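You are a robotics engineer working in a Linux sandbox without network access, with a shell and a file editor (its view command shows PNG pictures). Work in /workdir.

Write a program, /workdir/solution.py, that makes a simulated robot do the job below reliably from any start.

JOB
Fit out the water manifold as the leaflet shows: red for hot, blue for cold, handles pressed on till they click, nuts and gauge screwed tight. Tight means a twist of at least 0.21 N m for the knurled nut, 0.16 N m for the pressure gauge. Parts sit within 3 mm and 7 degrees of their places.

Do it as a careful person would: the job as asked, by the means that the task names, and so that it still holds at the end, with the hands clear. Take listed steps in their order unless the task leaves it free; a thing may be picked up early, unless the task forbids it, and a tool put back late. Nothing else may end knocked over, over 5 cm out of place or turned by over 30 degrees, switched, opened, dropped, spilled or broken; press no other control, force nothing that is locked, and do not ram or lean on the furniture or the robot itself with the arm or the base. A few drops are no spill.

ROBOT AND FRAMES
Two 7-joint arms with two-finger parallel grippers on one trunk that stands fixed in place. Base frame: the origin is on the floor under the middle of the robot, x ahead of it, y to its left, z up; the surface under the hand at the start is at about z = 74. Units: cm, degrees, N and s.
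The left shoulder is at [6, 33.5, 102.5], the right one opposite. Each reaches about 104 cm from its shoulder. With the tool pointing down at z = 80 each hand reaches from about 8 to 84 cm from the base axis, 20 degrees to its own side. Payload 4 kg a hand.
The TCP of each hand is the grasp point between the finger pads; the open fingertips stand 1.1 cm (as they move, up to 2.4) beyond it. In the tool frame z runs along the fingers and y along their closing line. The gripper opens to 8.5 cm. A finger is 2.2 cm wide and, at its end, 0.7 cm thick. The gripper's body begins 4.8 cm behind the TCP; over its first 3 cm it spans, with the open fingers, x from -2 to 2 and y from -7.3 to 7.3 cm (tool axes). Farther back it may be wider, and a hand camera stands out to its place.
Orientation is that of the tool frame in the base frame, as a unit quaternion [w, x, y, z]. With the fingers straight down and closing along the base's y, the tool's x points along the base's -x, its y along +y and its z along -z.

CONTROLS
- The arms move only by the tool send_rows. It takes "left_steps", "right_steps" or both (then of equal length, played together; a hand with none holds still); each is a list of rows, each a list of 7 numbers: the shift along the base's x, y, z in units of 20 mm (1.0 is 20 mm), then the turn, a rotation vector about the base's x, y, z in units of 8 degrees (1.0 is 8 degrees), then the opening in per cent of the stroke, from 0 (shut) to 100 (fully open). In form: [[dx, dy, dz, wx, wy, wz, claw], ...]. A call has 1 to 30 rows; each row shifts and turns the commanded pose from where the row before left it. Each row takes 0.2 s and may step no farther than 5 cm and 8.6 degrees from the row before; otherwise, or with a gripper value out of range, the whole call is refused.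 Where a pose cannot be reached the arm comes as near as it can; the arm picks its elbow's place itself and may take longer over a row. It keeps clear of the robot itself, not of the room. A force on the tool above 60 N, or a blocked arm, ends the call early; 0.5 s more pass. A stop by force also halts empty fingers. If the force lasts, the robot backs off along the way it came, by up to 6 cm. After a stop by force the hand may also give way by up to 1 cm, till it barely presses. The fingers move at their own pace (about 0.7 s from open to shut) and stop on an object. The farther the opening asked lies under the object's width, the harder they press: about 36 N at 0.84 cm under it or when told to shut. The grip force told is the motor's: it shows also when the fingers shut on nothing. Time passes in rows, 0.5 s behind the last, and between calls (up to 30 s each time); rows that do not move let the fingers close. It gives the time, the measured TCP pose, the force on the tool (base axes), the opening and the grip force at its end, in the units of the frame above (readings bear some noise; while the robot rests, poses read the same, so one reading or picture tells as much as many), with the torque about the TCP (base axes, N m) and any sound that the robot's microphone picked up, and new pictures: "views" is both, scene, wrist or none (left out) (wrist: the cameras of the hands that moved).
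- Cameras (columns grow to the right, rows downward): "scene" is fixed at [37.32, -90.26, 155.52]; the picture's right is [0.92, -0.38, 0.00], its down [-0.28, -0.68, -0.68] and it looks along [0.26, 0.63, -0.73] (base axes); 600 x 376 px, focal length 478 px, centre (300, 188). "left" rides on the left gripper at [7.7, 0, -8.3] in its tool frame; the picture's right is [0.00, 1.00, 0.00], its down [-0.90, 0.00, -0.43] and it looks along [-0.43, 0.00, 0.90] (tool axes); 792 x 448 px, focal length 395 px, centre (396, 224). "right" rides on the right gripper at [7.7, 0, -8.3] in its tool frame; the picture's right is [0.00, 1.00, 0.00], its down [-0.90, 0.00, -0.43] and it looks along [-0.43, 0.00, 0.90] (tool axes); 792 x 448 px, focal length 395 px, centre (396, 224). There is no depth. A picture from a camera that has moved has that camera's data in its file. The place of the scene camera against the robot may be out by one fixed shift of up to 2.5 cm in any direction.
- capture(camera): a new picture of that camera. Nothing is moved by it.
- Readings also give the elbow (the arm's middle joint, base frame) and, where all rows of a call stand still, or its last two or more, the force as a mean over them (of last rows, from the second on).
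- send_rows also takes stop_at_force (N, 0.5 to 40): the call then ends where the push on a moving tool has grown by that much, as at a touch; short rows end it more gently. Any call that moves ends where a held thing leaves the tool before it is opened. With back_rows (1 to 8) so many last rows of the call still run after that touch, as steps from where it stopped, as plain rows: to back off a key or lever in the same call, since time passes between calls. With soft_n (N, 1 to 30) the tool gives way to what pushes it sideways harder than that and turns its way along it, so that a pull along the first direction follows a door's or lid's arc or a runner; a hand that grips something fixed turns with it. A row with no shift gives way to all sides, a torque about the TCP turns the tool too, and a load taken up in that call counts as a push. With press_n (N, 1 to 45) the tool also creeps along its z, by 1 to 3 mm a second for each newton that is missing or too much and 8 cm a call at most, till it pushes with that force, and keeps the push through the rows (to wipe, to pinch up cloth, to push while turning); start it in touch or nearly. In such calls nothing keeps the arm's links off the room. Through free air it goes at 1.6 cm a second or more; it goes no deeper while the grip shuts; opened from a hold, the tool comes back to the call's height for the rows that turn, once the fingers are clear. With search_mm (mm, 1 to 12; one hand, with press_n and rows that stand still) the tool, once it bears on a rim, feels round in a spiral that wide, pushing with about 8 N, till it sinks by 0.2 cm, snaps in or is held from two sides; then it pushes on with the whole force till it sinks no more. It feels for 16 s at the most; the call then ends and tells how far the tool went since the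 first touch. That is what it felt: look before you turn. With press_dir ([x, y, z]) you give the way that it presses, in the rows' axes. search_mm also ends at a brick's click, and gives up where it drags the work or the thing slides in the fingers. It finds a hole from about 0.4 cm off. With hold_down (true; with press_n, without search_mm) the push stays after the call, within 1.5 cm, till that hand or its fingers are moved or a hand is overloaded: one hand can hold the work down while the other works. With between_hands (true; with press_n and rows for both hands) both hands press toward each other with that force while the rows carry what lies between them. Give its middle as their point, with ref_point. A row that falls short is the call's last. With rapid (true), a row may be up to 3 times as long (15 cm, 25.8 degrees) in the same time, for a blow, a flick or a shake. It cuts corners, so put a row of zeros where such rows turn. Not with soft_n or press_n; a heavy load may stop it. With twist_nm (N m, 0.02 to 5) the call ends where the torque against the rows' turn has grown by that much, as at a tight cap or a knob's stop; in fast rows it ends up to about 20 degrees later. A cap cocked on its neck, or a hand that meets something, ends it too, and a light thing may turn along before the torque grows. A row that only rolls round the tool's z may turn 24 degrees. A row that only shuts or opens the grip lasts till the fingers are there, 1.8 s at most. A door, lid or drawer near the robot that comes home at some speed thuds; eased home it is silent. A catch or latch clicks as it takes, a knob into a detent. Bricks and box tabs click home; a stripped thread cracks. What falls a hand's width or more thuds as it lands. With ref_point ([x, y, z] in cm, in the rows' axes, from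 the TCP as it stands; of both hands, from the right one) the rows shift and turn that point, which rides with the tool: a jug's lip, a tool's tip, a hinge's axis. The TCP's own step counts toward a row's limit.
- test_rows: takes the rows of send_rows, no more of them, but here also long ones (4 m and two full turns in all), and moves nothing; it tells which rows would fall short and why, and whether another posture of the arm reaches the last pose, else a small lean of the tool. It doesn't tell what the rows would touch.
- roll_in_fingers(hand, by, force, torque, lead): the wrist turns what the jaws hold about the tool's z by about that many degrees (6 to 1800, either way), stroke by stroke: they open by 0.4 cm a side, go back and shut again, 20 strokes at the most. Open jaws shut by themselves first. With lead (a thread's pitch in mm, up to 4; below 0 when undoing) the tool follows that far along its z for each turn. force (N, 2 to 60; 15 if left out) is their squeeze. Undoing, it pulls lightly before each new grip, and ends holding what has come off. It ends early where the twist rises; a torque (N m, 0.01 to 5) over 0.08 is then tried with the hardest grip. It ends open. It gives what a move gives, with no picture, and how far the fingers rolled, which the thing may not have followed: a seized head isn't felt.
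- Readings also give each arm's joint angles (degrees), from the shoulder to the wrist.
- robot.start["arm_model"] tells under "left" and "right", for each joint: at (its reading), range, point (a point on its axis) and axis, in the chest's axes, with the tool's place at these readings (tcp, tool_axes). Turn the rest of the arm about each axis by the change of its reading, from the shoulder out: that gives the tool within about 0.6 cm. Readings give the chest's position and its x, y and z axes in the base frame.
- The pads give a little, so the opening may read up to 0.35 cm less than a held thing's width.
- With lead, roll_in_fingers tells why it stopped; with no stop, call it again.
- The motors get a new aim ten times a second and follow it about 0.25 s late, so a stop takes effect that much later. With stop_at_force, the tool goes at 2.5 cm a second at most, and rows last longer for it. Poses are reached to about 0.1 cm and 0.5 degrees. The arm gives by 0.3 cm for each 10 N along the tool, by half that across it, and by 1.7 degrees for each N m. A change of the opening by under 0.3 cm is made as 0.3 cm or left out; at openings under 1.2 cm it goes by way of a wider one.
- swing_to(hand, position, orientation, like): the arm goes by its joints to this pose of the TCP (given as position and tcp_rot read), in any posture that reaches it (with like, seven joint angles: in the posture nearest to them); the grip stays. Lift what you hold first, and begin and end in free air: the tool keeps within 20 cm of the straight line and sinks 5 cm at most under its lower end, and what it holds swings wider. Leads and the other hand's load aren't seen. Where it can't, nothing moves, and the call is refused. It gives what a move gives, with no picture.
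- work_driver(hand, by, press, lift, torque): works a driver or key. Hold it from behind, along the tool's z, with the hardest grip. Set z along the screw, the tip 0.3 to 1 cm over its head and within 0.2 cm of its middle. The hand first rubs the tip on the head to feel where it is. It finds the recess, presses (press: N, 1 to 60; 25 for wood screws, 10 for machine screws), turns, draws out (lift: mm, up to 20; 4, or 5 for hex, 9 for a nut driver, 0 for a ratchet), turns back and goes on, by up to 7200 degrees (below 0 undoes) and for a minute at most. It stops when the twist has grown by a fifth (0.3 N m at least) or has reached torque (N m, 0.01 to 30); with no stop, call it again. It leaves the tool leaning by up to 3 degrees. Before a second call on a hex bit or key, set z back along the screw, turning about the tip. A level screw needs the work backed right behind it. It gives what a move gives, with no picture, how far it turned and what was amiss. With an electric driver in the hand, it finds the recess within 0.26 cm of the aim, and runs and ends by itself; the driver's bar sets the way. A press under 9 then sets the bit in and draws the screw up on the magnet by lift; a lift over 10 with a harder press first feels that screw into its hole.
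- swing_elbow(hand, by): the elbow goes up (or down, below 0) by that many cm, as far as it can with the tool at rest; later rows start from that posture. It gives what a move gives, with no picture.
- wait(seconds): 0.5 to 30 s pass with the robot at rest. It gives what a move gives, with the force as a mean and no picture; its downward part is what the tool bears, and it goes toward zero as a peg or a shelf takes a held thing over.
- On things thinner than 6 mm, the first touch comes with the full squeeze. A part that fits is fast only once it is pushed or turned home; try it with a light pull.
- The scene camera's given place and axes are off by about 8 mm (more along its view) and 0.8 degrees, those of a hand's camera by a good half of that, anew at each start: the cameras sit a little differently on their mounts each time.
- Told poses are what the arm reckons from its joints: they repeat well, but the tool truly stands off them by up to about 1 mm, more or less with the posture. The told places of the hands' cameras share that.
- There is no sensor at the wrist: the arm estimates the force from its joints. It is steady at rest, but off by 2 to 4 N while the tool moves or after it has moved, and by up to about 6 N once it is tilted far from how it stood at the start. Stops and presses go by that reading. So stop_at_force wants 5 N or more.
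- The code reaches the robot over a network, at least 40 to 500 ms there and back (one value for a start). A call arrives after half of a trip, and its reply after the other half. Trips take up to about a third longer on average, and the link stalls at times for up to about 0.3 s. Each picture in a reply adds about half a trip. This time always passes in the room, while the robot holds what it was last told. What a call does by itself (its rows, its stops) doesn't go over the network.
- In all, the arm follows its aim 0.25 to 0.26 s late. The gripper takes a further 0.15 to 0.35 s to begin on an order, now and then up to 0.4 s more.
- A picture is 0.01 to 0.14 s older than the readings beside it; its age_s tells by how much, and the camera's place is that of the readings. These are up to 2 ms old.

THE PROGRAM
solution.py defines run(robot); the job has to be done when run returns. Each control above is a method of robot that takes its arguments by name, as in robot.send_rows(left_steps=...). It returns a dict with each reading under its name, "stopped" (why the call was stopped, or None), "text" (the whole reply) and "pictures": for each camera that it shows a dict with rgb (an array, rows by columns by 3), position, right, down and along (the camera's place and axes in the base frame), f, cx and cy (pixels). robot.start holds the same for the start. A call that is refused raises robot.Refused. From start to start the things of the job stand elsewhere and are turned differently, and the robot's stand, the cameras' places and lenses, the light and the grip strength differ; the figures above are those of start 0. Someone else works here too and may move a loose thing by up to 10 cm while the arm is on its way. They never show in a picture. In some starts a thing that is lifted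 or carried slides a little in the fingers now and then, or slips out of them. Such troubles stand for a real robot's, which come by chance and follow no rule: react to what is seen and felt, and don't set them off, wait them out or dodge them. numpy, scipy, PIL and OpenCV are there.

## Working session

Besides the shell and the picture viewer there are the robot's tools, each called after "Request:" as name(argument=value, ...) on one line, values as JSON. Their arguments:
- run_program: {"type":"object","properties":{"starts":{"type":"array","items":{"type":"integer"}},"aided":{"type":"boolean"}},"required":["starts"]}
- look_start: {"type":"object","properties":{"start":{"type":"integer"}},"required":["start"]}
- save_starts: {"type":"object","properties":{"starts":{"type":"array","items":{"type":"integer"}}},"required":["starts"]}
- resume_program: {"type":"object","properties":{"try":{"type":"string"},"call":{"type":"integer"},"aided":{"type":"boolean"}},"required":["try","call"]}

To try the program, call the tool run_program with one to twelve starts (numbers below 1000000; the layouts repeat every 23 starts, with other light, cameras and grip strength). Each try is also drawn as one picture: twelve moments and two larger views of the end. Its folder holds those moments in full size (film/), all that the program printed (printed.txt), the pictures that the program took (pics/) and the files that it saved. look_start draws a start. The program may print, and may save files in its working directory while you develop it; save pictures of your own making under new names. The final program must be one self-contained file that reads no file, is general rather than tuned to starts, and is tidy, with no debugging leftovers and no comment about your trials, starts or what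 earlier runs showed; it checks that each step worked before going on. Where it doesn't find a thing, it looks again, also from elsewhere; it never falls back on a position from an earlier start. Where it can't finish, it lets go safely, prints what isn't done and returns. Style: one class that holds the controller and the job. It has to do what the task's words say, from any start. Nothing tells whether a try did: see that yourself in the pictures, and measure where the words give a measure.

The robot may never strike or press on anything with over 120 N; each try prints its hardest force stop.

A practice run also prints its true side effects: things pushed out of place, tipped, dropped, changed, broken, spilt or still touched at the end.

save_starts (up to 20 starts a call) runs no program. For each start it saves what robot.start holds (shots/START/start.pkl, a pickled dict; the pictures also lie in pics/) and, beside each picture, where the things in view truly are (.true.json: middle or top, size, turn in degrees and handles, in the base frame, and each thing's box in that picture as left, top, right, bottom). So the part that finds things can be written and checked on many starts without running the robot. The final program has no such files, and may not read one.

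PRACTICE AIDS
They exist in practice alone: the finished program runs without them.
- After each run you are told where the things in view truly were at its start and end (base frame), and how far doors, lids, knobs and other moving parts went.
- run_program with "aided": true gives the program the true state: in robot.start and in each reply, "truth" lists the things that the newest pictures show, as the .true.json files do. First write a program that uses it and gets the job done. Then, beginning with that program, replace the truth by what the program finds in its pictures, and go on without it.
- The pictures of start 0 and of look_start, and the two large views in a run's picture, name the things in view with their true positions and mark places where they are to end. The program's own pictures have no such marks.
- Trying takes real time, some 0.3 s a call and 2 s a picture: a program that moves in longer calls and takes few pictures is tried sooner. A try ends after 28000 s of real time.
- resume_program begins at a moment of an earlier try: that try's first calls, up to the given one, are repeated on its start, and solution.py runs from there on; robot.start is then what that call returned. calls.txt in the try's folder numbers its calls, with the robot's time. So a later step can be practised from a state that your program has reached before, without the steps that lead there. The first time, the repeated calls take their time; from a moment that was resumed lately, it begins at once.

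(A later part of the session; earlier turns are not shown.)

```bash
cd /workdir && wc -l dev/main.py dev/d2.py && sed -n 1,420p dev/main.py
```

```text
 1303 dev/main.py
   50 dev/d2.py
 1353 total
"""Fits out the water manifold as its leaflet shows, with the right arm and its camera.

Lengths are in cm and angles in degrees. A tool pose is a TCP position, a yaw and a pitch: the
fingers always close along a level line, and a positive pitch turns the camera underneath.
"""
from collections import Counter
from functools import lru_cache
from itertools import islice, product
from types import SimpleNamespace as Record

import cv2
import numpy as np
from scipy.spatial.transform import Rotation

UP = np.array([0.0, 0.0, 1.0])
TABLE = 74.0
SHOULDER = np.array([6.0, -33.5, 102.5])
UPPER_ARM, FOREARM, WRIST_TO_TCP = 42.1, 31.4, 30.95
EASY_POSTURE = [-9.0, 15.0, 0.0, 90.0, 0.0, 75.0, 0.0]
CAMERA_PLACE = np.array([7.7, 0.0, -8.27])
CAMERA_AXES = np.array([[0.0, -0.9029, -0.4298], [1.0, 0.0, 0.0], [0.0, -0.4298, 0.9029]])

HIDDEN, GREEN, RED, BLUE, WARM, GREY, WHITE, DARK = range(8)

# The map of the work area.
CELL = 0.25
MAP_X, MAP_Y = np.meshgrid(np.arange(15, 115, CELL), np.arange(-75, 45, CELL), indexing="ij")

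# The manifold's frame: origin on the table between the outlets, x to the header, y along it.
BRANCHES = (10.8, 4.2, -4.2, -10.8)
BOARD_TOP, OUTLET_TOP, STEM_TOP = 1.8, 6.45, 6.87
STEM_X, PORT_X = 5.82, 10.53


def turn(axis, degrees):
    """The rotation matrix about the axis "x", "y" or "z"."""
    cos, sin = np.cos(np.radians(degrees)), np.sin(np.radians(degrees))
    return np.array({"x": [[1, 0, 0], [0, cos, -sin], [0, sin, cos]], "y": [[cos, 0, sin], [0, 1, 0], [-sin, 0, cos]],
                     "z": [[cos, -sin, 0], [sin, cos, 0], [0, 0, 1]]}[axis])


@lru_cache(maxsize=4096)
def tool_axes(yaw, pitch):
    return turn("z", yaw) @ turn("y", -pitch) @ np.diag([-1.0, 1.0, -1.0])


def wrap(degrees):
    return (degrees + 180) % 360 - 180


def azimuth(vector):
    return np.degrees(np.arctan2(vector[1], vector[0]))


def quaternion(axes):
    return np.roll(Rotation.from_matrix(axes).as_quat(), 1).tolist()


def tip_length(width):
    """How far the fingertips stand beyond the TCP at this opening."""
    return np.interp(width, [0, 2.5, 4, 5.1, 6.5, 7.5, 8.5], [2.4, 2.35, 2.22, 2.05, 1.75, 1.47, 1.1])


def box(x0, x1, y0, y1, z0, z1):
    return np.array([(x, y, z) for x in (x0, x1) for y in (y0, y1) for z in (z0, z1)], float)


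def rounded_box(x, y, z0, z1, bevel):
    return np.vstack([box(a - x, x - a, b - y, y - b, z0 + c, z1 - c) for a, b, c in bevel * (1 - np.eye(3))])


def circle(radius, z, x=0.0, y=0.0, count=32):
    angle = np.arange(count) * 2 * np.pi / count
    return np.stack([x + radius * np.cos(angle), y + radius * np.sin(angle), np.full(count, z)], 1)


def cylinder(radius, z0, z1, x=0.0, y=0.0):
    return np.vstack([circle(radius, z0, x, y), circle(radius, z1, x, y)])


def rectangle(x0, x1, y0, y1, z):
    return np.array([(x0, y0, z), (x1, y0, z), (x1, y1, z), (x0, y1, z)], float)


def finger_boxes(width):
    """Both fingers as boxes in the tool frame, from the tips back to the knuckles."""
    half, tip = width / 2, float(tip_length(width))
    boxes = []
    for side in (1, -1):
        for x, y0, y1, z0, z1 in ((1.1, half, half + 0.7, tip - 0.8, tip),
                                  (1.1, half, half + 1.35, tip - 3.8, tip - 0.8),
                                  (1.4, half + 0.3, half + 2.4, tip - 4.4, tip - 3.4),
                                  (2.0, half + 0.1, half + 1.5, -5.0, tip - 3.9),
                                  (1.4, half + 0.5, half + 3.3, -5.0, tip - 4.3),
                                  (2.0, 0.0, 5.6 + half * 0.4, -9.5, -4.8)):
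            boxes.append((-x, x, side * y0, side * y1, z0, z1))
    return boxes


def surface_points(boxes, spacing):
    points = []
    for bounds in boxes:
        ticks = [np.linspace(a, b, int(abs(b - a) / spacing) + 2) for a, b in zip(bounds[::2], bounds[1::2])]
        grid = np.stack(np.meshgrid(*ticks, indexing="ij"), 3)
        shell = np.ones(grid.shape[:3], bool)
        shell[1:-1, 1:-1, 1:-1] = False
        points.append(grid[shell])
    return np.vstack(points)


@lru_cache(maxsize=None)
def hand_points(*widths):
    """Points on the hand at these openings, in the tool frame: those of the pads, and all the rest."""
    fingers = [finger_boxes(width) for width in widths]
    pads = [bounds for boxes in fingers for bounds in boxes if bounds[1] < 1.2]
    links = [bounds for bounds in fingers[-1] if bounds[1] > 1.2]
    body = [(-3.8, 3.8, -3.8, 3.8, -18, -9.5), (-5.5, -3, -2, 2, -12.6, -8.5), (3, 10, -3, 3, -12, -8.6),
            (3.5, 8, -4.5, 4.5, -18, -13.5)]
    return surface_points(pads, 0.45), np.vstack([surface_points(links, 1.0), surface_points(body, 1.5),
                                                  surface_points([(-4.8, 4.8, -4.8, 4.8, -37, -18)], 3.0)])


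def posture(place, yaw, pitch, longest=72.6):
    """With the elbow up: the yaw as the wrist has to count it, and how strained the arm is (inf: no way)."""
    axes = tool_axes(yaw, pitch)
    span = place - WRIST_TO_TCP * axes[:, 2] - SHOULDER
    length, bearing = np.linalg.norm(span), azimuth(span)
    if not 27 < length < longest or abs(bearing) > 80:
        return yaw, np.inf
    droop = np.arccos((length ** 2 + FOREARM ** 2 - UPPER_ARM ** 2) / (2 * length * FOREARM))
    forearm = turn("z", bearing) @ turn("y", np.degrees(droop - np.arcsin(span[2] / length)))[:, 0]
    x, y, z = forearm @ axes
    bend, roll = np.degrees(np.arccos(np.clip(z, -1, 1))), np.degrees(np.arctan2(y, x))
    strain = max(0, length - 69) / 3 + max(0, bend - 95) / 15 + max(0, 30 - bend) / 10 + (roll / 120) ** 4
    yaw = 180 + bearing + roll + wrap(yaw - 180 - bearing - roll)
    return yaw, strain if 14 < bend < 114 and abs(roll) < 150 else np.inf


def manifold_boxes():
    """The manifold as boxes in its own frame."""
    boxes = [(-3.5, 13.5, -15, 15, 0, BOARD_TOP), (9.1, 11.9, -15.9, 15.9, 2.4, 5.1), (9.4, 11.6, -1.1, 1.1, 4, OUTLET_TOP)]
    for y in BRANCHES:
        boxes += [(0, 10, y - 0.9, y + 0.9, 2, 4.6), (4.5, 7.1, y - 1.2, y + 1.2, 2, 5.0),
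                  (5.1, 6.5, y - 0.7, y + 0.7, 5, STEM_TOP), (-1.25, 1.25, y - 1.25, y + 1.25, 2, OUTLET_TOP)]
    return boxes + [(8.3, 12.7, y - 0.6, y + 0.6, 1.8, 5.7) for y in (7.5, -7.5)]


def painted_boxes():
    """The manifold's own red and blue bits: collars, supply pipes and labels."""
    return [(x0, x1, side * y0, side * y1, z0, z1) for side in (1, -1) for x0, x1, y0, y1, z0, z1 in
            ((8.2, 12.8, 6.8, 8.2, 1.8, 5.8), (9.6, 11.4, 14, 16.2, 2.8, 4.8), (-3.2, -2, 6.1, 8.9, 1.8, 1.8))]


def manifold_rims():
    """The manifold's sharp level edges: first those that are easy to tell apart, then the rest."""
    bold = [rectangle(-3.5, 13.5, -15, 15, BOARD_TOP), rectangle(-3.2, -2.03, 6.14, 8.91, BOARD_TOP),
            rectangle(-3.2, -2.03, -8.91, -6.14, BOARD_TOP)]
    fine = [circle(radius, OUTLET_TOP, PORT_X) for radius in (1.05, 0.7)]
    for y in BRANCHES:
        fine += [circle(1.21, OUTLET_TOP, 0, y), circle(0.83, OUTLET_TOP, 0, y),
                 rectangle(STEM_X - 0.42, STEM_X + 0.42, y - 0.25, y + 0.25, STEM_TOP)]
    return [(rim, 1) for rim in bold], [(rim, 1) for rim in fine]


def rings(z, *radii):
    return [(circle(radius, z), np.sign(z)) for radius in radii]


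# Each thing about its middle, z up as fitted: its convex solids, and its rims with the side that
# they face. "shade" is how far its edges are told by brightness as well as by colour, "rests" are the
# leans from upright at which it can lie on a level top, "area" is what it covers in a picture (cm2).
SHAPES = {
    "board": Record(solids=[], rims=manifold_rims()[0], shade=0.3),
    "manifold": Record(solids=[], rims=sum(manifold_rims(), []), shade=0.3),
    "handle": Record(solids=[box(-2.2, 2.2, -0.5, 0.5, 0.05, 1.25), box(-0.95, 0.95, -0.8, 0.8, -1.25, 0.05)],
                     rims=[], shade=0.05, rests=(103, 0, 180), area=(2.5, 14)),
    "gauge": Record(solids=[cylinder(2.5, 0.3, 2.3), cylinder(0.8, -0.9, 0.3), cylinder(0.62, -2.3, -0.9)],
                    rims=rings(2.3, 2.25), shade=0.3, rests=(0, 52, 90, 180), area=(7, 36)),
    "pipe": Record(solids=[cylinder(0.8, -3.5, 3.5)], rims=[], shade=0.05, rests=(0, 90), area=(1.5, 18)),
    "ferrule": Record(solids=[cylinder(1.09, -0.5, 0.5)], rims=rings(0.5, 0.85) + rings(-0.5, 0.85),
                      shade=0.2, rests=(0, 90), area=(1.2, 7.5)),
    "nut": Record(solids=[cylinder(1.58, -1.2, 1.2)], rims=rings(1.2, 0.86) + rings(-1.2, 1.25),
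                  shade=0.4, rests=(0, 90, 180), area=(3, 17)),
}
COLOURS = {"red": (RED,), "blue": (BLUE,), "brass": (WARM,), "plain": (GREY, WHITE, DARK)}
KINDS = {"red": ("handle", "pipe"), "blue": ("handle", "pipe"), "brass": ("ferrule",), "plain": ("nut", "gauge")}
RACK_FLOOR, RACK_TOP, CLUTTER_TOP = 0.6, 3.0, 6.5

# How each part is handled. "grip": the height on it that the pads take, "depth": how far the tips
# reach past that, "slant": the most that the tool may lean from its axis when it is fitted, "seat":
# its middle's height once put on, "entry": how far above that it first meets its mate, "screw": how
# far it then goes down its thread, "twist": the torque to tighten it with (N m).
PARTS = {
    "handle": Record(grip=0.65, depth=0.5, slant=0, seat=7.3, entry=0.82, screw=0, twist=0),
    "gauge": Record(grip=1.3, depth=1.0, slant=45, seat=8.2, entry=0.55, screw=0.5, twist=0.42),
    "pipe": Record(grip=2.2, depth=1.2, slant=50, seat=8.2, entry=1.75, screw=0, twist=0),
    "ferrule": Record(grip=0.15, depth=0.5, slant=50, seat=7.0, entry=5.2, screw=0, twist=0),
    "nut": Record(grip=0.5, depth=0.7, slant=50, seat=7.2, entry=5.7, screw=0.5, twist=0.45),
}
THREAD_PITCH = 0.165
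LIKELY, SURE = 0.5, 0.68


def placed(thing, points):
    """Points of a thing's own frame in the base frame."""
    return thing.centre + points @ thing.axes.T


def corners(part):
    return placed(part, np.vstack(SHAPES[part.kind].solids))


def lean(part):
    return np.degrees(np.arccos(np.clip(part.axes[2, 2], -1, 1)))


def visible_solids(part):
    """A part's solids as they show: a handle is rounded, an upright nut mirrors the table, a pipe stands in a hole."""
    if part.kind == "handle":
        return [rounded_box(2.2, 0.5, 0.05, 1.25, 0.17), rounded_box(0.9, 0.77, -1.25, 0.1, 0.05)]
    if part.kind == "nut" and abs(part.axes[2, 2]) > 0.9:
        return [cylinder(1.48, 1.1, 1.2) * np.sign(part.axes[2, 2])]
    if part.kind == "pipe" and abs(part.axes[2, 2]) > 0.9:
        return [cylinder(0.8, -1.3, 3.5) * np.sign(part.axes[2, 2])]
    return SHAPES[part.kind].solids


def posed(part, **changes):
    return Record(**{**vars(part), **changes})


def resting(part, height):
    """The part moved up or down till it rests at this height."""
    return posed(part, centre=part.centre + UP * (height - corners(part)[:, 2].min()))


def disc(radius):
    return cv2.getStructuringElement(cv2.MORPH_ELLIPSE, (2 * round(radius / CELL) + 1,) * 2)


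def cell_of(points):
    """The map's cells under some points, as an index."""
    row = np.clip(np.round((points[..., 0] - MAP_X[0, 0]) / CELL), 0, MAP_X.shape[0] - 1)
    column = np.clip(np.round((points[..., 1] - MAP_Y[0, 0]) / CELL), 0, MAP_X.shape[1] - 1)
    return row.astype(int), column.astype(int)


def upper_hull(x, y):
    """The indices of the points that a string stretched over them touches."""
    kept = []
    for index in range(len(x)):
        while len(kept) > 1 and ((y[index] - y[kept[-2]]) * (x[kept[-1]] - x[kept[-2]])
                                 >= (y[kept[-1]] - y[kept[-2]]) * (x[index] - x[kept[-2]]) - 1e-6):
            kept.pop()
        kept.append(index)
    return np.array(kept)


def footprint(points):
    """The map's cells under a convex solid."""
    mask = np.zeros(MAP_X.shape, np.uint8)
    ManifoldFitter.paint(mask, ((points[:, :2] - [MAP_X[0, 0], MAP_Y[0, 0]]) / CELL)[:, ::-1], 1)
    return mask > 0


class ManifoldFitter:
    """The right arm's controller and the job that it does."""

    def __init__(self, robot):
        self.robot = robot
        self.reading = robot.start
        self.claw = 100.0
        self.mount = Record(place=CAMERA_PLACE.copy(), axes=CAMERA_AXES.copy())
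        self.table_chroma = None
        self.manifold = None
        self.table = self.board = self.covered = self.rack = self.clutter = np.zeros(MAP_X.shape, bool)
        self.solid_heights = np.full(MAP_X.shape, TABLE, np.float32)
        self.loose, self.fitted, self.open_sites = [], [], []
        self.held = None

    # ---------------------------------------------------------------- moving

    @property
    def tcp(self):
        return np.array(self.reading["right_position"], float)

    @property
    def axes(self):
        return Rotation.from_quat(np.roll(self.reading["right_tcp_rot"], -1)).as_matrix()

    @property
    def width(self):
        return self.reading["right_grip_width"]

    @property
    def yaw(self):
        """The tool's yaw, counted through whole turns as the wrist has to."""
        rough = 180 + azimuth(self.tcp - WRIST_TO_TCP * self.axes[:, 2] - SHOULDER) + self.reading["right_joint angles"][6]
        return rough + wrap(azimuth(self.axes[:, 1]) - 90 - rough)

    @property
    def pitch(self):
        return np.degrees(np.arctan2(-self.axes[2, 0], -self.axes[2, 2]))

    @property
    def pose(self):
        return self.tcp, self.yaw, self.pitch

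    def rows_along(self, path, stride=4.5, sweep=8.0):
        """Rows that lead from where the tool stands through a list of (place, yaw, pitch)."""
        rows, place, axes, yaw, pitch = [], self.tcp, self.axes, self.yaw, self.pitch
        for goal, goal_yaw, goal_pitch in path:
            count = int(max(np.linalg.norm(goal - place) / stride,
                            np.hypot(goal_yaw - yaw, goal_pitch - pitch) / (0.9 * sweep))) + 1
            shift = (goal - place) / count
            for share in np.arange(1, count + 1) / count:
                following = tool_axes(yaw + share * (goal_yaw - yaw), pitch + share * (goal_pitch - pitch))
                swing = Rotation.from_matrix(following @ axes.T).as_rotvec(degrees=True)
                pieces = int(np.linalg.norm(swing) / sweep) + 1
                rows += [[*(shift / pieces / 2).tolist(), *(swing / pieces / 8).tolist(), self.claw]] * pieces
                axes = following
            place, yaw, pitch = goal, goal_yaw, goal_pitch
        return rows

    def still(self, count):
        return [[0.0] * 6 + [self.claw]] * count

    def play(self, rows, views="none", **options):
        """Sends rows; returns why they were stopped, or None."""
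        for first in range(0, len(rows), 30):
            self.reading = self.robot.send_rows(right_steps=rows[first:first + 30],
                                                views=views if first + 30 >= len(rows) else "none", **options)
            if any("out of reach" in key for key in self.reading):
                return "out of reach"
            if self.reading["stopped"]:
                return self.reading["stopped"]
        return None

    def move(self, path, stride=4.5, **options):
        """A move through free air; raises if it doesn't get through."""
        stopped = self.play(self.rows_along(path, stride), **options)
        if stopped:
            raise RuntimeError(stopped)

    def settle_at(self, pose, tolerance=0.05):
        """Comes to rest exactly at a pose nearby."""
        for _ in range(3):
            stopped = self.play(self.rows_along([pose], 2.5) + self.still(2))
            if stopped:
                raise RuntimeError(stopped)
            if np.linalg.norm(self.tcp - pose[0]) < tolerance:
                break

    def lower(self, pose, force, stride=0.3):
        """Goes down to a pose; returns whether it touched something on the way."""
        stopped = self.play(self.rows_along([pose], stride), stop_at_force=force)
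        if stopped and ("left the tool" in stopped or "out of reach" in stopped):
            raise RuntimeError(stopped)
        return bool(stopped)

    def press(self, force, rows=4, **options):
        """Pushes straight down, then eases off; returns what was heard."""
        stopped = self.play(self.still(rows), press_n=force, press_dir=[0, 0, -1], **options)
        heard = str(self.reading.get("heard", ""))
        if stopped and "left the tool" in stopped:
            raise RuntimeError(stopped)
        self.play(self.still(4), press_n=4, press_dir=[0, 0, -1])
        return heard

    def set_opening(self, width):
        self.claw = float(np.clip(width / 0.0852, 0, 100))
        self.play(self.still(1))

    def route(self, goal, width=None):
        """A path from here to just over a goal that keeps the hand and its load over everything."""
        points = np.vstack(hand_points(round(self.width, 1), round(self.width if width is None else width, 1)))
        if self.held:
            points = np.vstack([points[::2], corners(self.held)])
        heights = cv2.dilate(self.heights(), disc(1.0))
        start = self.pose
        middle = (start[0] + goal[0]) / 2 - SHOULDER
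        middle[:2] *= np.clip(np.linalg.norm(middle[:2]), 42, 52) / np.linalg.norm(middle[:2])
        middle += SHOULDER
        best = (np.inf, None)
        for detour, vias in enumerate(([], [(goal[0], *start[1:])], [(start[0], *goal[1:])],
                                       [(middle, *start[1:]), (middle, *goal[1:])],
                                       [(middle, start[1], 0.0), (middle, goal[1], 0.0)])):
            stations = np.array([np.r_[place, yaw, pitch] for place, yaw, pitch in (start, *vias, goal)])
            steps = np.diff(stations, axis=0)
            ends = np.r_[0, np.cumsum(np.hypot(np.linalg.norm(steps[:, :2], axis=1),
                                               np.linalg.norm(steps[:, 3:], axis=1) / 3) + 0.01)]
            along = np.union1d(np.arange(0, ends[-1], 1.0), ends)
            poses = np.stack([np.interp(along, ends, column) for column in stations.T], 1)
            for pose in poses:
                spread = points @ tool_axes(*pose[3:]).T
                pose[2] = (heights[cell_of(pose[:3] + spread)] - spread[:, 2]).max() + 1.2
            poses[0, 2], poses[-1, 2] = max(poses[0, 2], start[0][2]), max(poses[-1, 2], goal[0][2])
            kept = upper_hull(along, poses[:, 2])
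            poses[:, 2] = np.interp(along, along[kept], poses[kept, 2])
            strains = [posture(pose[:3], *pose[3:], longest=73.4)[1] for pose in poses[::2]]
            cost = 100 * np.isinf(strains).sum() + detour + poses[:, 2].max() / 4
            if cost < best[0]:
                kept = np.union1d(kept, np.searchsorted(along, ends))
                best = (cost, [(pose[:3], *pose[3:]) for pose in poses[kept]])
            if best[0] < detour + 1 + (TABLE + 16) / 4:
                break
        return best[1]

    def travel(self, goal, width=None, **options):
        """Rises, then goes to just over a goal, with the fingers opening to a width on the way."""
        path = self.route(goal, width)
        if path[0][0][2] > self.tcp[2] + 0.3:
            self.move(path[:1], stride=2.5)
        if width is not None:
            self.claw = float(np.clip(width / 0.0852, 0, 100))
        stopped = self.play(self.rows_along(path[1:]) + self.still(2), **options)
        if stopped:
            raise RuntimeError(stopped)

    def take_easy_posture(self):
```

```bash
cd /workdir && sed -n 420,860p dev/main.py
```

```text
    def take_easy_posture(self):
        self.reading = self.robot.swing_to(hand="right", position=[45.0, -40.0, 106.0],
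                                           orientation=quaternion(tool_axes(180, 0)), like=EASY_POSTURE)

    def park_left_arm(self):
        self.reading = self.robot.swing_to(hand="left", position=[32.0, 55.0, 108.0],
                                           orientation=quaternion(tool_axes(0, 0)))

    # ---------------------------------------------------------------- pictures

    def look(self, path=()):
        """Goes along a path, lets the arm settle and takes a picture."""
        self.play(self.rows_along(path) + self.still(2), views="wrist")
        return self.view()

    def view(self):
        """The hand camera's picture of the newest reply, or a fresh one."""
        pictures = self.reading.get("pictures") or self.robot.capture(camera="right")["pictures"]
        return self.make_view(pictures["right"], self.tcp, self.width)

    def make_view(self, picture, tcp, width):
        told = np.stack([picture["right"], picture["down"], picture["along"]], 1)
        view = Record(tcp=tcp, tool=told @ CAMERA_AXES.T, focal=picture["f"], colours=None, masks={},
                      middle=np.array([picture["cx"], picture["cy"]], float),
                      tone=np.log(cv2.GaussianBlur(picture["rgb"].astype(np.float32), (0, 0), 0.7) + 15))
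        view.open = np.ones(view.tone.shape[:2], np.uint8)
        for bounds in finger_boxes(width):
            self.paint(view.open, self.project(view, tcp + box(*bounds) @ view.tool.T), 0)
        view.open = cv2.erode(view.open, np.ones((7, 7), np.uint8), borderValue=0)
        return view

    def camera(self, view):
        return view.tcp + view.tool @ self.mount.place, view.tool @ self.mount.axes

    def project(self, view, points):
        eye, axes = self.camera(view)
        seen = (points - eye) @ axes
        return view.middle + view.focal * seen[..., :2] / np.maximum(seen[..., 2:], 0.5)

    @staticmethod
    def paint(image, pixels, value):
        """Fills the convex hull of some pixels."""
        corners = np.round(np.clip(pixels, -1e5, 1e5) * 16).astype(np.int32)
        cv2.fillConvexPoly(image, cv2.convexHull(corners), value, shift=4)

    @staticmethod
    def sample(image, pixels):
        """The image's values at these pixels, 0 outside it."""
        u, v = np.round(pixels[..., 0]).astype(int), np.round(pixels[..., 1]).astype(int)
        inside = (u >= 0) & (u < image.shape[1]) & (v >= 0) & (v < image.shape[0])
        return image[v * inside, u * inside] * inside

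    @staticmethod
    def chroma(view):
        tone = cv2.GaussianBlur(view.tone, (0, 0), 0.8)
        return tone[..., 0] - tone[..., 1], tone[..., 2] - tone[..., 1], tone.mean(2)

    def learn_table_colour(self, views):
        """The table's green is the commonest greenish chroma; all colours are judged against it."""
        counts = 0
        for view in views:
            red, blue, _ = self.chroma(view)
            greenish = (view.open > 0) & (red + blue < -0.12)
            counts = counts + np.histogram2d(red[greenish], blue[greenish], 100, [[-0.5, 0.5], [-0.8, 0.2]])[0]
        peak = np.unravel_index(cv2.GaussianBlur(counts, (0, 0), 1.5).argmax(), counts.shape)
        self.table_chroma = np.array([-0.495, -0.795]) + 0.01 * np.array(peak)

    def colours(self, view):
        """Sorts a picture's pixels into colour classes."""
        if view.colours is None:
            red, blue, light = self.chroma(view)
            table, level = self.table_chroma, np.median(light)
            for span in (0.09, 0.05, 0.04):
                near = (np.hypot(red - table[0], blue - table[1]) < span) & (view.open > 0)
                if near.mean() > 0.03:
                    table, level = (np.median(red[near]), np.median(blue[near])), np.median(light[near])
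            red, blue, light = red - table[0], blue - table[1], light - level
            view.colours = np.select(
                [view.open == 0,
                 (red > 0.42) & (blue > -0.12 - 0.1 * red),
                 (blue - red > 0.25) & (blue > 0.24),
                 (red - blue > 0.22) & (red > 0.12),
                 (np.abs(red - 0.01) < 0.075) & (np.abs(blue - 0.01) < 0.075) & (light < 0.35) & (light > -0.85),
                 light < -0.45,
                 light > 0.22],
                [HIDDEN, RED, BLUE, WARM, GREEN, DARK, WHITE], GREY).astype(np.uint8)
        return view.colours

    def plan_view(self, views, height):
        """For each colour class, in how many pictures each cell of the map shows it at this height."""
        cells = np.stack([MAP_X, MAP_Y, np.full(MAP_X.shape, TABLE + height)], 2)
        seen = np.stack([self.sample(self.colours(view), self.project(view, cells)) for view in views])
        return np.stack([(seen == colour).sum(0) for colour in range(8)]).astype(np.float32)

    # ---------------------------------------------------------------- fitting shapes to pictures

    def outline(self, view, thing):
        """Points along a thing's edges that the picture should show, with their pixels and normals."""
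        shape, eye = SHAPES[thing.kind], self.camera(view)[0]
        loops, hulls = [], []
        for solid in visible_solids(thing):
            points = placed(thing, solid)
            pixels = self.project(view, points).astype(np.float32)
            order = cv2.convexHull(pixels, returnPoints=False).ravel()
            loops.append(points[order])
            hulls.append(pixels[order])
        for rim, side in shape.rims:
            points = placed(thing, rim)
            sight = eye - points.mean(0)
            if side * sight @ thing.axes[:, 2] > 0.25 * np.linalg.norm(sight):
                loops.append(points)
        found = []
        for index, loop in enumerate(loops):
            loop = np.vstack([loop, loop[:1]])
            steps = np.diff(self.project(view, loop), axis=0)
            lengths = np.linalg.norm(steps, axis=1) + 1e-9
            ends = np.cumsum(lengths)
            count = int(np.clip(ends[-1] / 3, 10, 60 if len(loop) > 5 else 160))
            along = (np.arange(count) + 0.5) / count * ends[-1]
            edge = np.searchsorted(ends, along)
            points = loop[edge + 1] + ((ends[edge] - along) / lengths[edge])[:, None] * (loop[edge] - loop[edge + 1])
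            pixels = self.project(view, points)
            shown = self.sample(view.open, pixels) > 0
            if getattr(thing, "level", False):
                shown &= self.in_sight(points, eye)
            for other, hull in enumerate(hulls):
                if other != index and index < len(hulls):
                    shown &= [cv2.pointPolygonTest(hull, tuple(pixel), True) < -1 for pixel in pixels]
            normals = steps[edge][:, ::-1] * [1, -1] / lengths[edge, None]
            found.append(np.hstack([points, pixels, normals])[shown])
        found = np.vstack(found)
        return found[:, :3], found[:, 3:5], found[:, 5:]

    def in_sight(self, points, eye):
        """Which of some points no fixed thing hides from an eye."""
        ways = (eye - points) / np.linalg.norm(eye - points, axis=1, keepdims=True)
        sight = points[:, None] + np.r_[0.75:10:0.5, 10:30:2][:, None] * ways[:, None]
        return (sight[..., 2] > self.solid_heights[cell_of(sight)]).all(1)

    @staticmethod
    def nearest_edges(view, pixels, normals, reach, shade):
        """How far along each normal the clearest edge within reach lies, and how clear it is."""
        step = max(0.25, reach / 24)
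        span = int(np.ceil(0.5 / step))
        count = int(reach / step) + 2 + span
        line = np.arange(-count, count + 1) * step
        spots = (pixels[:, None] + line[None, :, None] * normals[:, None]).astype(np.float32)
        tones = cv2.remap(view.tone, spots[..., 0], spots[..., 1], cv2.INTER_CUBIC, borderMode=cv2.BORDER_REPLICATE)
        slope = (tones[:, 2 * span:] - tones[:, :-2 * span]) / (2 * span * step)
        grey = slope.mean(2, keepdims=True)
        contrast = np.sqrt(((slope - grey) ** 2).sum(2) + (shade * grey[..., 0]) ** 2)
        line = line[span:-span]
        peaks = (contrast[:, 1:-1] >= contrast[:, :-2]) & (contrast[:, 1:-1] > contrast[:, 2:])
        best = (peaks * contrast[:, 1:-1] * np.exp(-0.5 * (line[1:-1] / reach) ** 2)).argmax(1)
        each = np.arange(len(best))
        before, at, after = (contrast[each, best + k] for k in range(3))
        offsets = line[best + 1] + step * np.clip(0.5 * (before - after) / (before - 2 * at + after - 1e-9), -1, 1)
        return offsets, at * peaks[each, best]

    def fit(self, thing, views, spread, reaches, frame=None, calibrate=False):
        """Moves a thing till its edges lie on those in the pictures.

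        spread: how far it may be off, in cm along and degrees about the frame's axes (else the base's).
        reaches: how far from its edges to look, in cm, round by round. With calibrate, the camera's
        seat on the hand is corrected too.
        """
        frame = np.eye(3) if frame is None else frame
        spread = np.r_[spread[:3], np.radians(spread[3:]), [0.4] * 3, [0.008] * 3][:12 if calibrate else 6]
        moved = np.zeros(len(spread))
        for reach in reaches:
            matrix, vector = np.diag(spread ** -2), -moved / spread ** 2
            for view in views:
                points, pixels, normals = self.outline(view, thing)
                if len(points) < 6:
                    continue
                eye, axes = self.camera(view)
                seen = (points - eye) @ axes
                pixel_reach = max(1.5, reach * view.focal / np.median(seen[:, 2]))
                offsets, contrast = self.nearest_edges(view, pixels, normals, pixel_reach, SHAPES[thing.kind].shade)
                pull = np.c_[normals, -(normals * seen[:, :2]).sum(1) / seen[:, 2]] * view.focal / seen[:, 2:]
                outward = pull @ axes.T
                slopes = np.hstack([outward @ frame, np.cross(points - thing.centre, outward) @ frame,
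                                    -outward @ view.tool, -np.cross(seen, pull)])[:, :len(spread)]
                weights = np.clip(contrast / 0.03, 0, 1) / (1 + (offsets / (0.4 * pixel_reach)) ** 2)
                matrix += slopes.T @ (slopes * weights[:, None])
                vector += slopes.T @ (offsets * weights)
            step = np.linalg.solve(matrix, vector)
            moved += step
            thing.centre = thing.centre + frame @ step[:3]
            thing.axes = Rotation.from_rotvec(frame @ step[3:6]).as_matrix() @ thing.axes
            if calibrate:
                self.mount.place = self.mount.place + step[6:9]
                self.mount.axes = self.mount.axes @ Rotation.from_rotvec(step[9:]).as_matrix()
        return thing

    def edge_support(self, thing, view):
        """The share of a thing's edges that the picture bears out."""
        points, pixels, normals = self.outline(view, thing)
        if len(points) < 6:
            return 0.0
        slack = max(1.2, 0.07 * view.focal / np.linalg.norm(thing.centre - self.camera(view)[0]))
        offsets, contrast = self.nearest_edges(view, pixels, normals, 2.5 * slack, SHAPES[thing.kind].shade)
        return np.mean((np.abs(offsets) < slack) * np.clip(contrast / 0.025 - 0.6, 0, 1))

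    # ---------------------------------------------------------------- finding parts

    def ray(self, view, pixels, height):
        """Where the lines of sight through these pixels come to a height."""
        eye, axes = self.camera(view)
        rays = np.c_[(pixels - view.middle) / view.focal, np.ones(len(pixels))] @ axes.T
        return eye + rays * (height - eye[2]) / np.minimum(rays[:, 2:], -0.05)

    def mask(self, view, colour):
        """The pixels of a colour, small holes filled, less the manifold's own and the fitted parts'."""
        if colour not in view.masks:
            mask = np.isin(self.colours(view), COLOURS[colour]).astype(np.uint8)
            known = np.zeros_like(mask)
            own = {"brass": manifold_boxes(), "plain": []}.get(colour, painted_boxes())
            for solid in [placed(self.manifold, box(*bounds)) for bounds in own] + [corners(p) for p in self.fitted]:
                self.paint(known, self.project(view, solid), 1)
            mask &= 1 - cv2.dilate(known, np.ones((5, 5), np.uint8))
            mask = cv2.morphologyEx(mask, cv2.MORPH_OPEN, np.ones((1, 1) if colour == "brass" else (3, 3), np.uint8))
            mask = cv2.morphologyEx(mask, cv2.MORPH_CLOSE, np.ones((3, 3), np.uint8))
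            contours = cv2.findContours(mask, cv2.RETR_LIST, cv2.CHAIN_APPROX_NONE)[0]
            small = [contour for contour in contours if cv2.contourArea(contour) < 0.02 * mask.size]
            for contour in small:
                cv2.drawContours(mask, [contour], 0, 1, -1)
            view.masks[colour] = mask
        return view.masks[colour]

    def blobs(self, view, colour):
        """Patches of a colour on the table that may be parts."""
        eye = self.camera(view)[0]
        count, labels, stats, middles = cv2.connectedComponentsWithStats(self.mask(view, colour))
        for label in np.flatnonzero(stats[1:, cv2.CC_STAT_AREA] > 60) + 1:
            spot = self.ray(view, middles[label][None], TABLE + 1.5)[0]
            distance, depth = np.linalg.norm(spot - eye), (spot - eye) @ self.camera(view)[1][:, 2]
            area = stats[label, cv2.CC_STAT_AREA] * (depth / view.focal) ** 2 * depth / distance
            kinds = [kind for kind in KINDS[colour] if SHAPES[kind].area[0] < area < SHAPES[kind].area[1]]
            if kinds and self.table[cell_of(spot)] and distance < 55:
                pixels = np.argwhere(labels == label)[:, ::-1]
                cut = (cv2.dilate((labels == label).astype(np.uint8), np.ones((5, 5))) > view.open).any()
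                yield Record(view=view, colour=colour, kinds=kinds, pixels=pixels[::len(pixels) // 60 + 1],
                             rank=distance ** 2 / (eye[2] - TABLE) + 30 * cut)

    def views_of(self, point, views, most=4):
        """The best pictures of a point: near, steep and with nothing fixed in the way."""
        ranked = []
        for index, view in enumerate(views):
            eye = self.camera(view)[0]
            distance = np.linalg.norm(eye - point)
            around = point + np.vstack([circle(1.0, 0, count=8), 0.5 * UP])
            seen = self.in_sight(around, eye)
            if seen.sum() > 2 and self.sample(view.open, self.project(view, around)).all():
                ranked.append((distance ** 2 / (eye[2] - point[2]) * (4 - 3 * seen.mean()), index))
        return [views[index] for _, index in sorted(ranked)[:most]]

    def overlap(self, part, view):
        """How well a part's silhouette and the patch of its colour cover each other."""
        eye = self.camera(view)[0]
        scale = view.focal / np.linalg.norm(part.centre - eye)
        solids = [self.project(view, placed(part, solid)) for solid in visible_solids(part)]
        low = np.maximum(np.vstack(solids).min(0) - 0.6 * scale, 0).astype(int)
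        high = np.maximum(np.vstack(solids).max(0) + 0.6 * scale, 0).astype(int)
        window = np.s_[low[1]:high[1], low[0]:high[0]]
        seen = self.mask(view, part.colour)[window]
        if seen.size == 0:
            return 0.0
        if part.kind == "gauge":
            seen = seen | self.mask(view, "brass")[window]
        drawn = np.zeros_like(seen)
        for pixels in solids:
            self.paint(drawn, pixels - low, 1)
        near = cv2.dilate(drawn, np.ones((int(1.2 * scale) | 1,) * 2, np.uint8))
        return (drawn & seen).sum() / max((drawn & view.open[window] | seen & near).sum(), 1)

    def judge(self, part, views):
        """Scores a part's pose from 0 to 1 by the pictures that agree with it best."""
        marks = [0.5 * self.edge_support(part, view) + 0.5 * self.overlap(part, view) for view in views]
        part.score = float(np.mean(sorted(marks)[-3:])) if marks else 0.0
        return part

    def gauge_marks(self, part, views):
        """How far a would-be gauge shows its light face and its brass stem where it should."""
        shares = []
        for view in views:
            sight = self.camera(view)[0] - part.centre
            facing = sight @ part.axes[:, 2] / np.linalg.norm(sight)
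            points, colours = (circle(1.6, 2.3), (WHITE, GREY)) if facing > 0.5 else (circle(0.3, -1.7), (WARM,))
            shares.append(np.isin(self.sample(self.colours(view), self.project(view, placed(part, points))), colours).mean())
        return min(1.0, 1.5 * np.mean(shares))

    def explain(self, blob, views):
        """The part, and the pose of it, that best accounts for a blob in all the pictures."""
        heights = TABLE + np.arange(0.5, 9, 0.25)
        middle = blob.pixels.mean(0)[None]
        others = [view for view in self.views_of(self.ray(blob.view, middle, TABLE + 3)[0], views, 6)
                  if view is not blob.view]
        agreement = [sum(self.sample(self.mask(view, blob.colour),
                                     self.project(view, self.ray(blob.view, blob.pixels, height))).mean()
                         for view in others) - 0.01 * height for height in heights]
        centre = self.ray(blob.view, middle, heights[np.argmax(np.convolve(agreement - np.min(agreement),
                                                                           [1, 2, 3, 2, 1], "same"))])[0]
        views = [blob.view] + [view for view in self.views_of(centre, views) if view is not blob.view][:3]

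        def guesses(kind, tilt, floor=None):
            """The two likeliest poses with this lean that differ clearly, and how well they cover the blob."""
            poses = []
            for yaw in range(0, 360 if tilt % 180 else 180 if kind == "handle" else 1, 15):
                part = Record(kind=kind, colour=blob.colour, centre=centre, axes=turn("z", yaw) @ turn("x", tilt),
                              level=floor is not None)
                if part.level:
                    part = resting(part, floor)
                    bulk = placed(part, visible_solids(part)[0].mean(0) * (0.3 if kind == "handle" else 1))
                    part.centre = part.centre + self.ray(blob.view, middle, bulk[2])[0] - bulk
                poses.append((np.mean([self.overlap(part, view) for view in views[:3]]), yaw, part))
            best = max(poses)
            others = [pose for pose in poses if abs(wrap(pose[1] - best[1])) > 100 and pose[0] > 0.8 * best[0]]
            return [pose[::2] for pose in [best, *sorted(others)[-1:]] if pose[0] > 0.25]

        def scored(part, handicap):
            self.judge(part, views).score -= handicap
            part.score *= self.gauge_marks(part, views) if part.kind == "gauge" else 1
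            return part

        found = []
        floor = TABLE + (BOARD_TOP if self.board[cell_of(centre)] else 0)
        for kind in blob.kinds:
            for order, tilt in enumerate(SHAPES[kind].rests):
                for _, part in guesses(kind, tilt, floor + (RACK_FLOOR if kind == "pipe" and tilt == 0 else 0)):
                    self.fit(part, views, (0.5, 0.5, 1e-3, 1e-3, 1e-3, 10), (0.6, 0.4, 0.3, 0.2, 0.12, 0.1))
                    found.append(scored(part, 0.03 * (order > 0)))
        propped = self.solid_heights[cell_of(centre + circle(2.5, 0))].max() > TABLE + 1
        if len(views) > 1 and propped and max([part.score for part in found], default=0) < SURE:
            for kind in blob.kinds:
                tries = [guess for tilt in (20, 45, 70, 90, 110, 135, 160) for guess in guesses(kind, tilt)]
                for _, part in sorted(tries, key=lambda guess: -guess[0])[:4]:
                    self.fit(part, views, (1, 1, 1, 20, 20, 20), (0.7, 0.5, 0.4, 0.3, 0.2, 0.15, 0.1, 0.1))
                    if corners(part)[:, 2].min() > TABLE - 0.3:
                        found.append(scored(part, 0.1))
        return max(found, key=lambda part: part.score, default=None)

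    def detect(self, views, colours=tuple(COLOURS), known=()):
        """The loose parts of these colours that the pictures show, other than the known ones."""
        found, failed = [], []
        blobs = [blob for view in views for colour in colours for blob in self.blobs(view, colour)]
        for blob in sorted(blobs, key=lambda blob: (blob.colour == "brass", blob.rank)):
            middle = blob.pixels.mean(0)
            spot = self.ray(blob.view, middle[None], TABLE + 1.5)[0]
            hulls = [cv2.convexHull(self.project(blob.view, corners(part)).astype(np.float32))
                     for part in [*found, *known] if part.colour == blob.colour or part.kind in ("gauge", "nut")]
            if any(cv2.pointPolygonTest(hull, tuple(middle), True) > -2 for hull in hulls):
                continue
            if sum(np.linalg.norm(spot - other) < 2.5 for other in failed) >= 3:
                continue
            part = self.explain(blob, views)
            if part is None or part.score < (SURE if self.clutter[cell_of(part.centre)] else LIKELY):
                failed.append(spot)
            elif all(np.linalg.norm(part.centre - other.centre) > 1.2 for other in [*found, *known]):
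                found.append(part)
        return found

    # ---------------------------------------------------------------- the scene

    def survey(self):
        """Pictures of the whole work area, straight down from above."""
        views = []
        for reach, bearing in ((38, -20), (58, -18), (76, -16), (76, 3), (76, 24), (58, 32), (56, 6), (36, 30)):
            eye = SHOULDER + turn("z", bearing) @ [reach, 0, 7.5]
            yaw = 180.0 + bearing
            views.append(self.look([(eye - tool_axes(yaw, -25) @ CAMERA_PLACE, yaw, -25.0)]))
        return views

    def spot_manifold(self, views):
        """The manifold's rough pose: a wood and brass oblong with table all round it."""
        counts = self.plan_view(views, BOARD_TOP)
        total = np.maximum(counts[1:].sum(0), 1)
        warm, green = (counts[WARM] + counts[RED] + counts[BLUE]) / total, counts[GREEN] / total
        offsets = np.stack(np.meshgrid(*[np.arange(-22, 22.1, CELL)] * 2, indexing="ij"), 2)
        best = (-np.inf,)
        for yaw in np.arange(-30, 30.1, 1.0):
            local = np.abs(offsets @ turn("z", yaw)[:2, :2])
            outside = np.maximum(local[..., 0] - 8.5, local[..., 1] - 15)
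            rim, surround = (outside < 0) & (outside > -1.5), (outside > 0) & (outside < 1.5)
            inside = (rim / rim.sum() + (outside < 0) / (outside < 0).sum()) / 2
            score = cv2.filter2D(warm - green, -1, inside) + cv2.filter2D(green - warm, -1, surround / surround.sum())
            cell = np.unravel_index(score.argmax(), score.shape)
            best = max(best, (score[cell], yaw, MAP_X[cell], MAP_Y[cell]))
        score, yaw, x, y = best
        axes = turn("z", yaw)
        return Record(kind="board", centre=np.array([x, y, TABLE]) - axes @ [5.0, 0, 0], axes=axes, score=score)

    def view_manifold(self):
        """Pictures of the manifold from four sides, which also show how the camera sits on the hand."""
        above = self.manifold.centre + self.manifold.axes @ [2.0, 0.0, 19.0]
        return [self.look([(above, yaw, 0.0)]) for yaw in (280.0, 200.0, 120.0, 50.0)]

    def measure_manifold(self, views):
        """Finds the manifold's exact pose and the camera's seat together."""
        level = (1, 1, 1e-3, 1e-3, 1e-3, 2)
        self.fit(self.manifold, views, level, (1.0, 0.8, 0.6, 0.4, 0.3, 0.2), calibrate=True)
        self.manifold.kind = "manifold"
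        self.fit(self.manifold, views, level, (0.2, 0.15, 0.12, 0.1, 0.1, 0.1, 0.1), calibrate=True)
        return np.median([self.edge_support(self.manifold, view) for view in views])

    def map_scene(self, views):
        """Maps the table top and the heights of the manifold and of the leaflets on it."""
        counts = self.plan_view(views, 0.0)
        green = cv2.morphologyEx((counts[GREEN] > 0).astype(np.uint8), cv2.MORPH_OPEN, disc(0.5))
        sure = cv2.morphologyEx((counts[GREEN] > 0.4 * counts[1:].sum(0)).astype(np.uint8), cv2.MORPH_OPEN, disc(1.0))
        count, labels, stats, _ = cv2.connectedComponentsWithStats(sure)
        top = labels == 1 + stats[1:, cv2.CC_STAT_AREA].argmax()
        table = footprint(np.c_[MAP_X[top], MAP_Y[top]])
        self.board = footprint(placed(self.manifold, box(*manifold_boxes()[0])))
        self.covered = table & (green == 0) & (cv2.dilate(self.board.astype(np.uint8), disc(1.5)) == 0)
        broad = cv2.morphologyEx(self.covered.astype(np.uint8), cv2.MORPH_OPEN, np.ones((33, 33), np.uint8)) > 0
        ramp = np.zeros(MAP_X.shape, np.float32)
        for row in range(1, len(ramp)):
            ramp[row] = np.where(broad[row] | (ramp[row - 1] > 8) & (green[row] == 0), ramp[row - 1] + 2.05 * CELL, 0)
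        self.solid_heights = TABLE + np.minimum(ramp, 27.5)
        for bounds in manifold_boxes():
            self.raise_map(self.solid_heights, placed(self.manifold, box(*bounds)))
        self.table = table & (ramp < 3)
        self.covered &= cv2.dilate((ramp > 0).astype(np.uint8), disc(1.0)) == 0

    @staticmethod
    def raise_map(heights, solid):
        cells = footprint(solid)
        heights[cells] = np.maximum(heights[cells], solid[:, 2].max())

    def sort_out(self, found):
        """Keeps the likeliest finds as the job's parts; maps the pipe rack and, as clutter, everything else."""
        wanted = Counter((site.kind, site.colour) for site in self.sites())
        for part in sorted(found, key=lambda part: -part.score):
            if wanted[part.kind, part.colour] and part.score > SURE - 0.06:
                wanted[part.kind, part.colour] -= 1
                self.loose.append(part)
        clutter = self.covered.copy()
        pipes = np.array([part.centre[:2] for part in self.loose if part.kind == "pipe" and lean(part) < 10])
        if len(pipes) > 1:
            along, across = np.linalg.svd(pipes - pipes.mean(0))[2]
```

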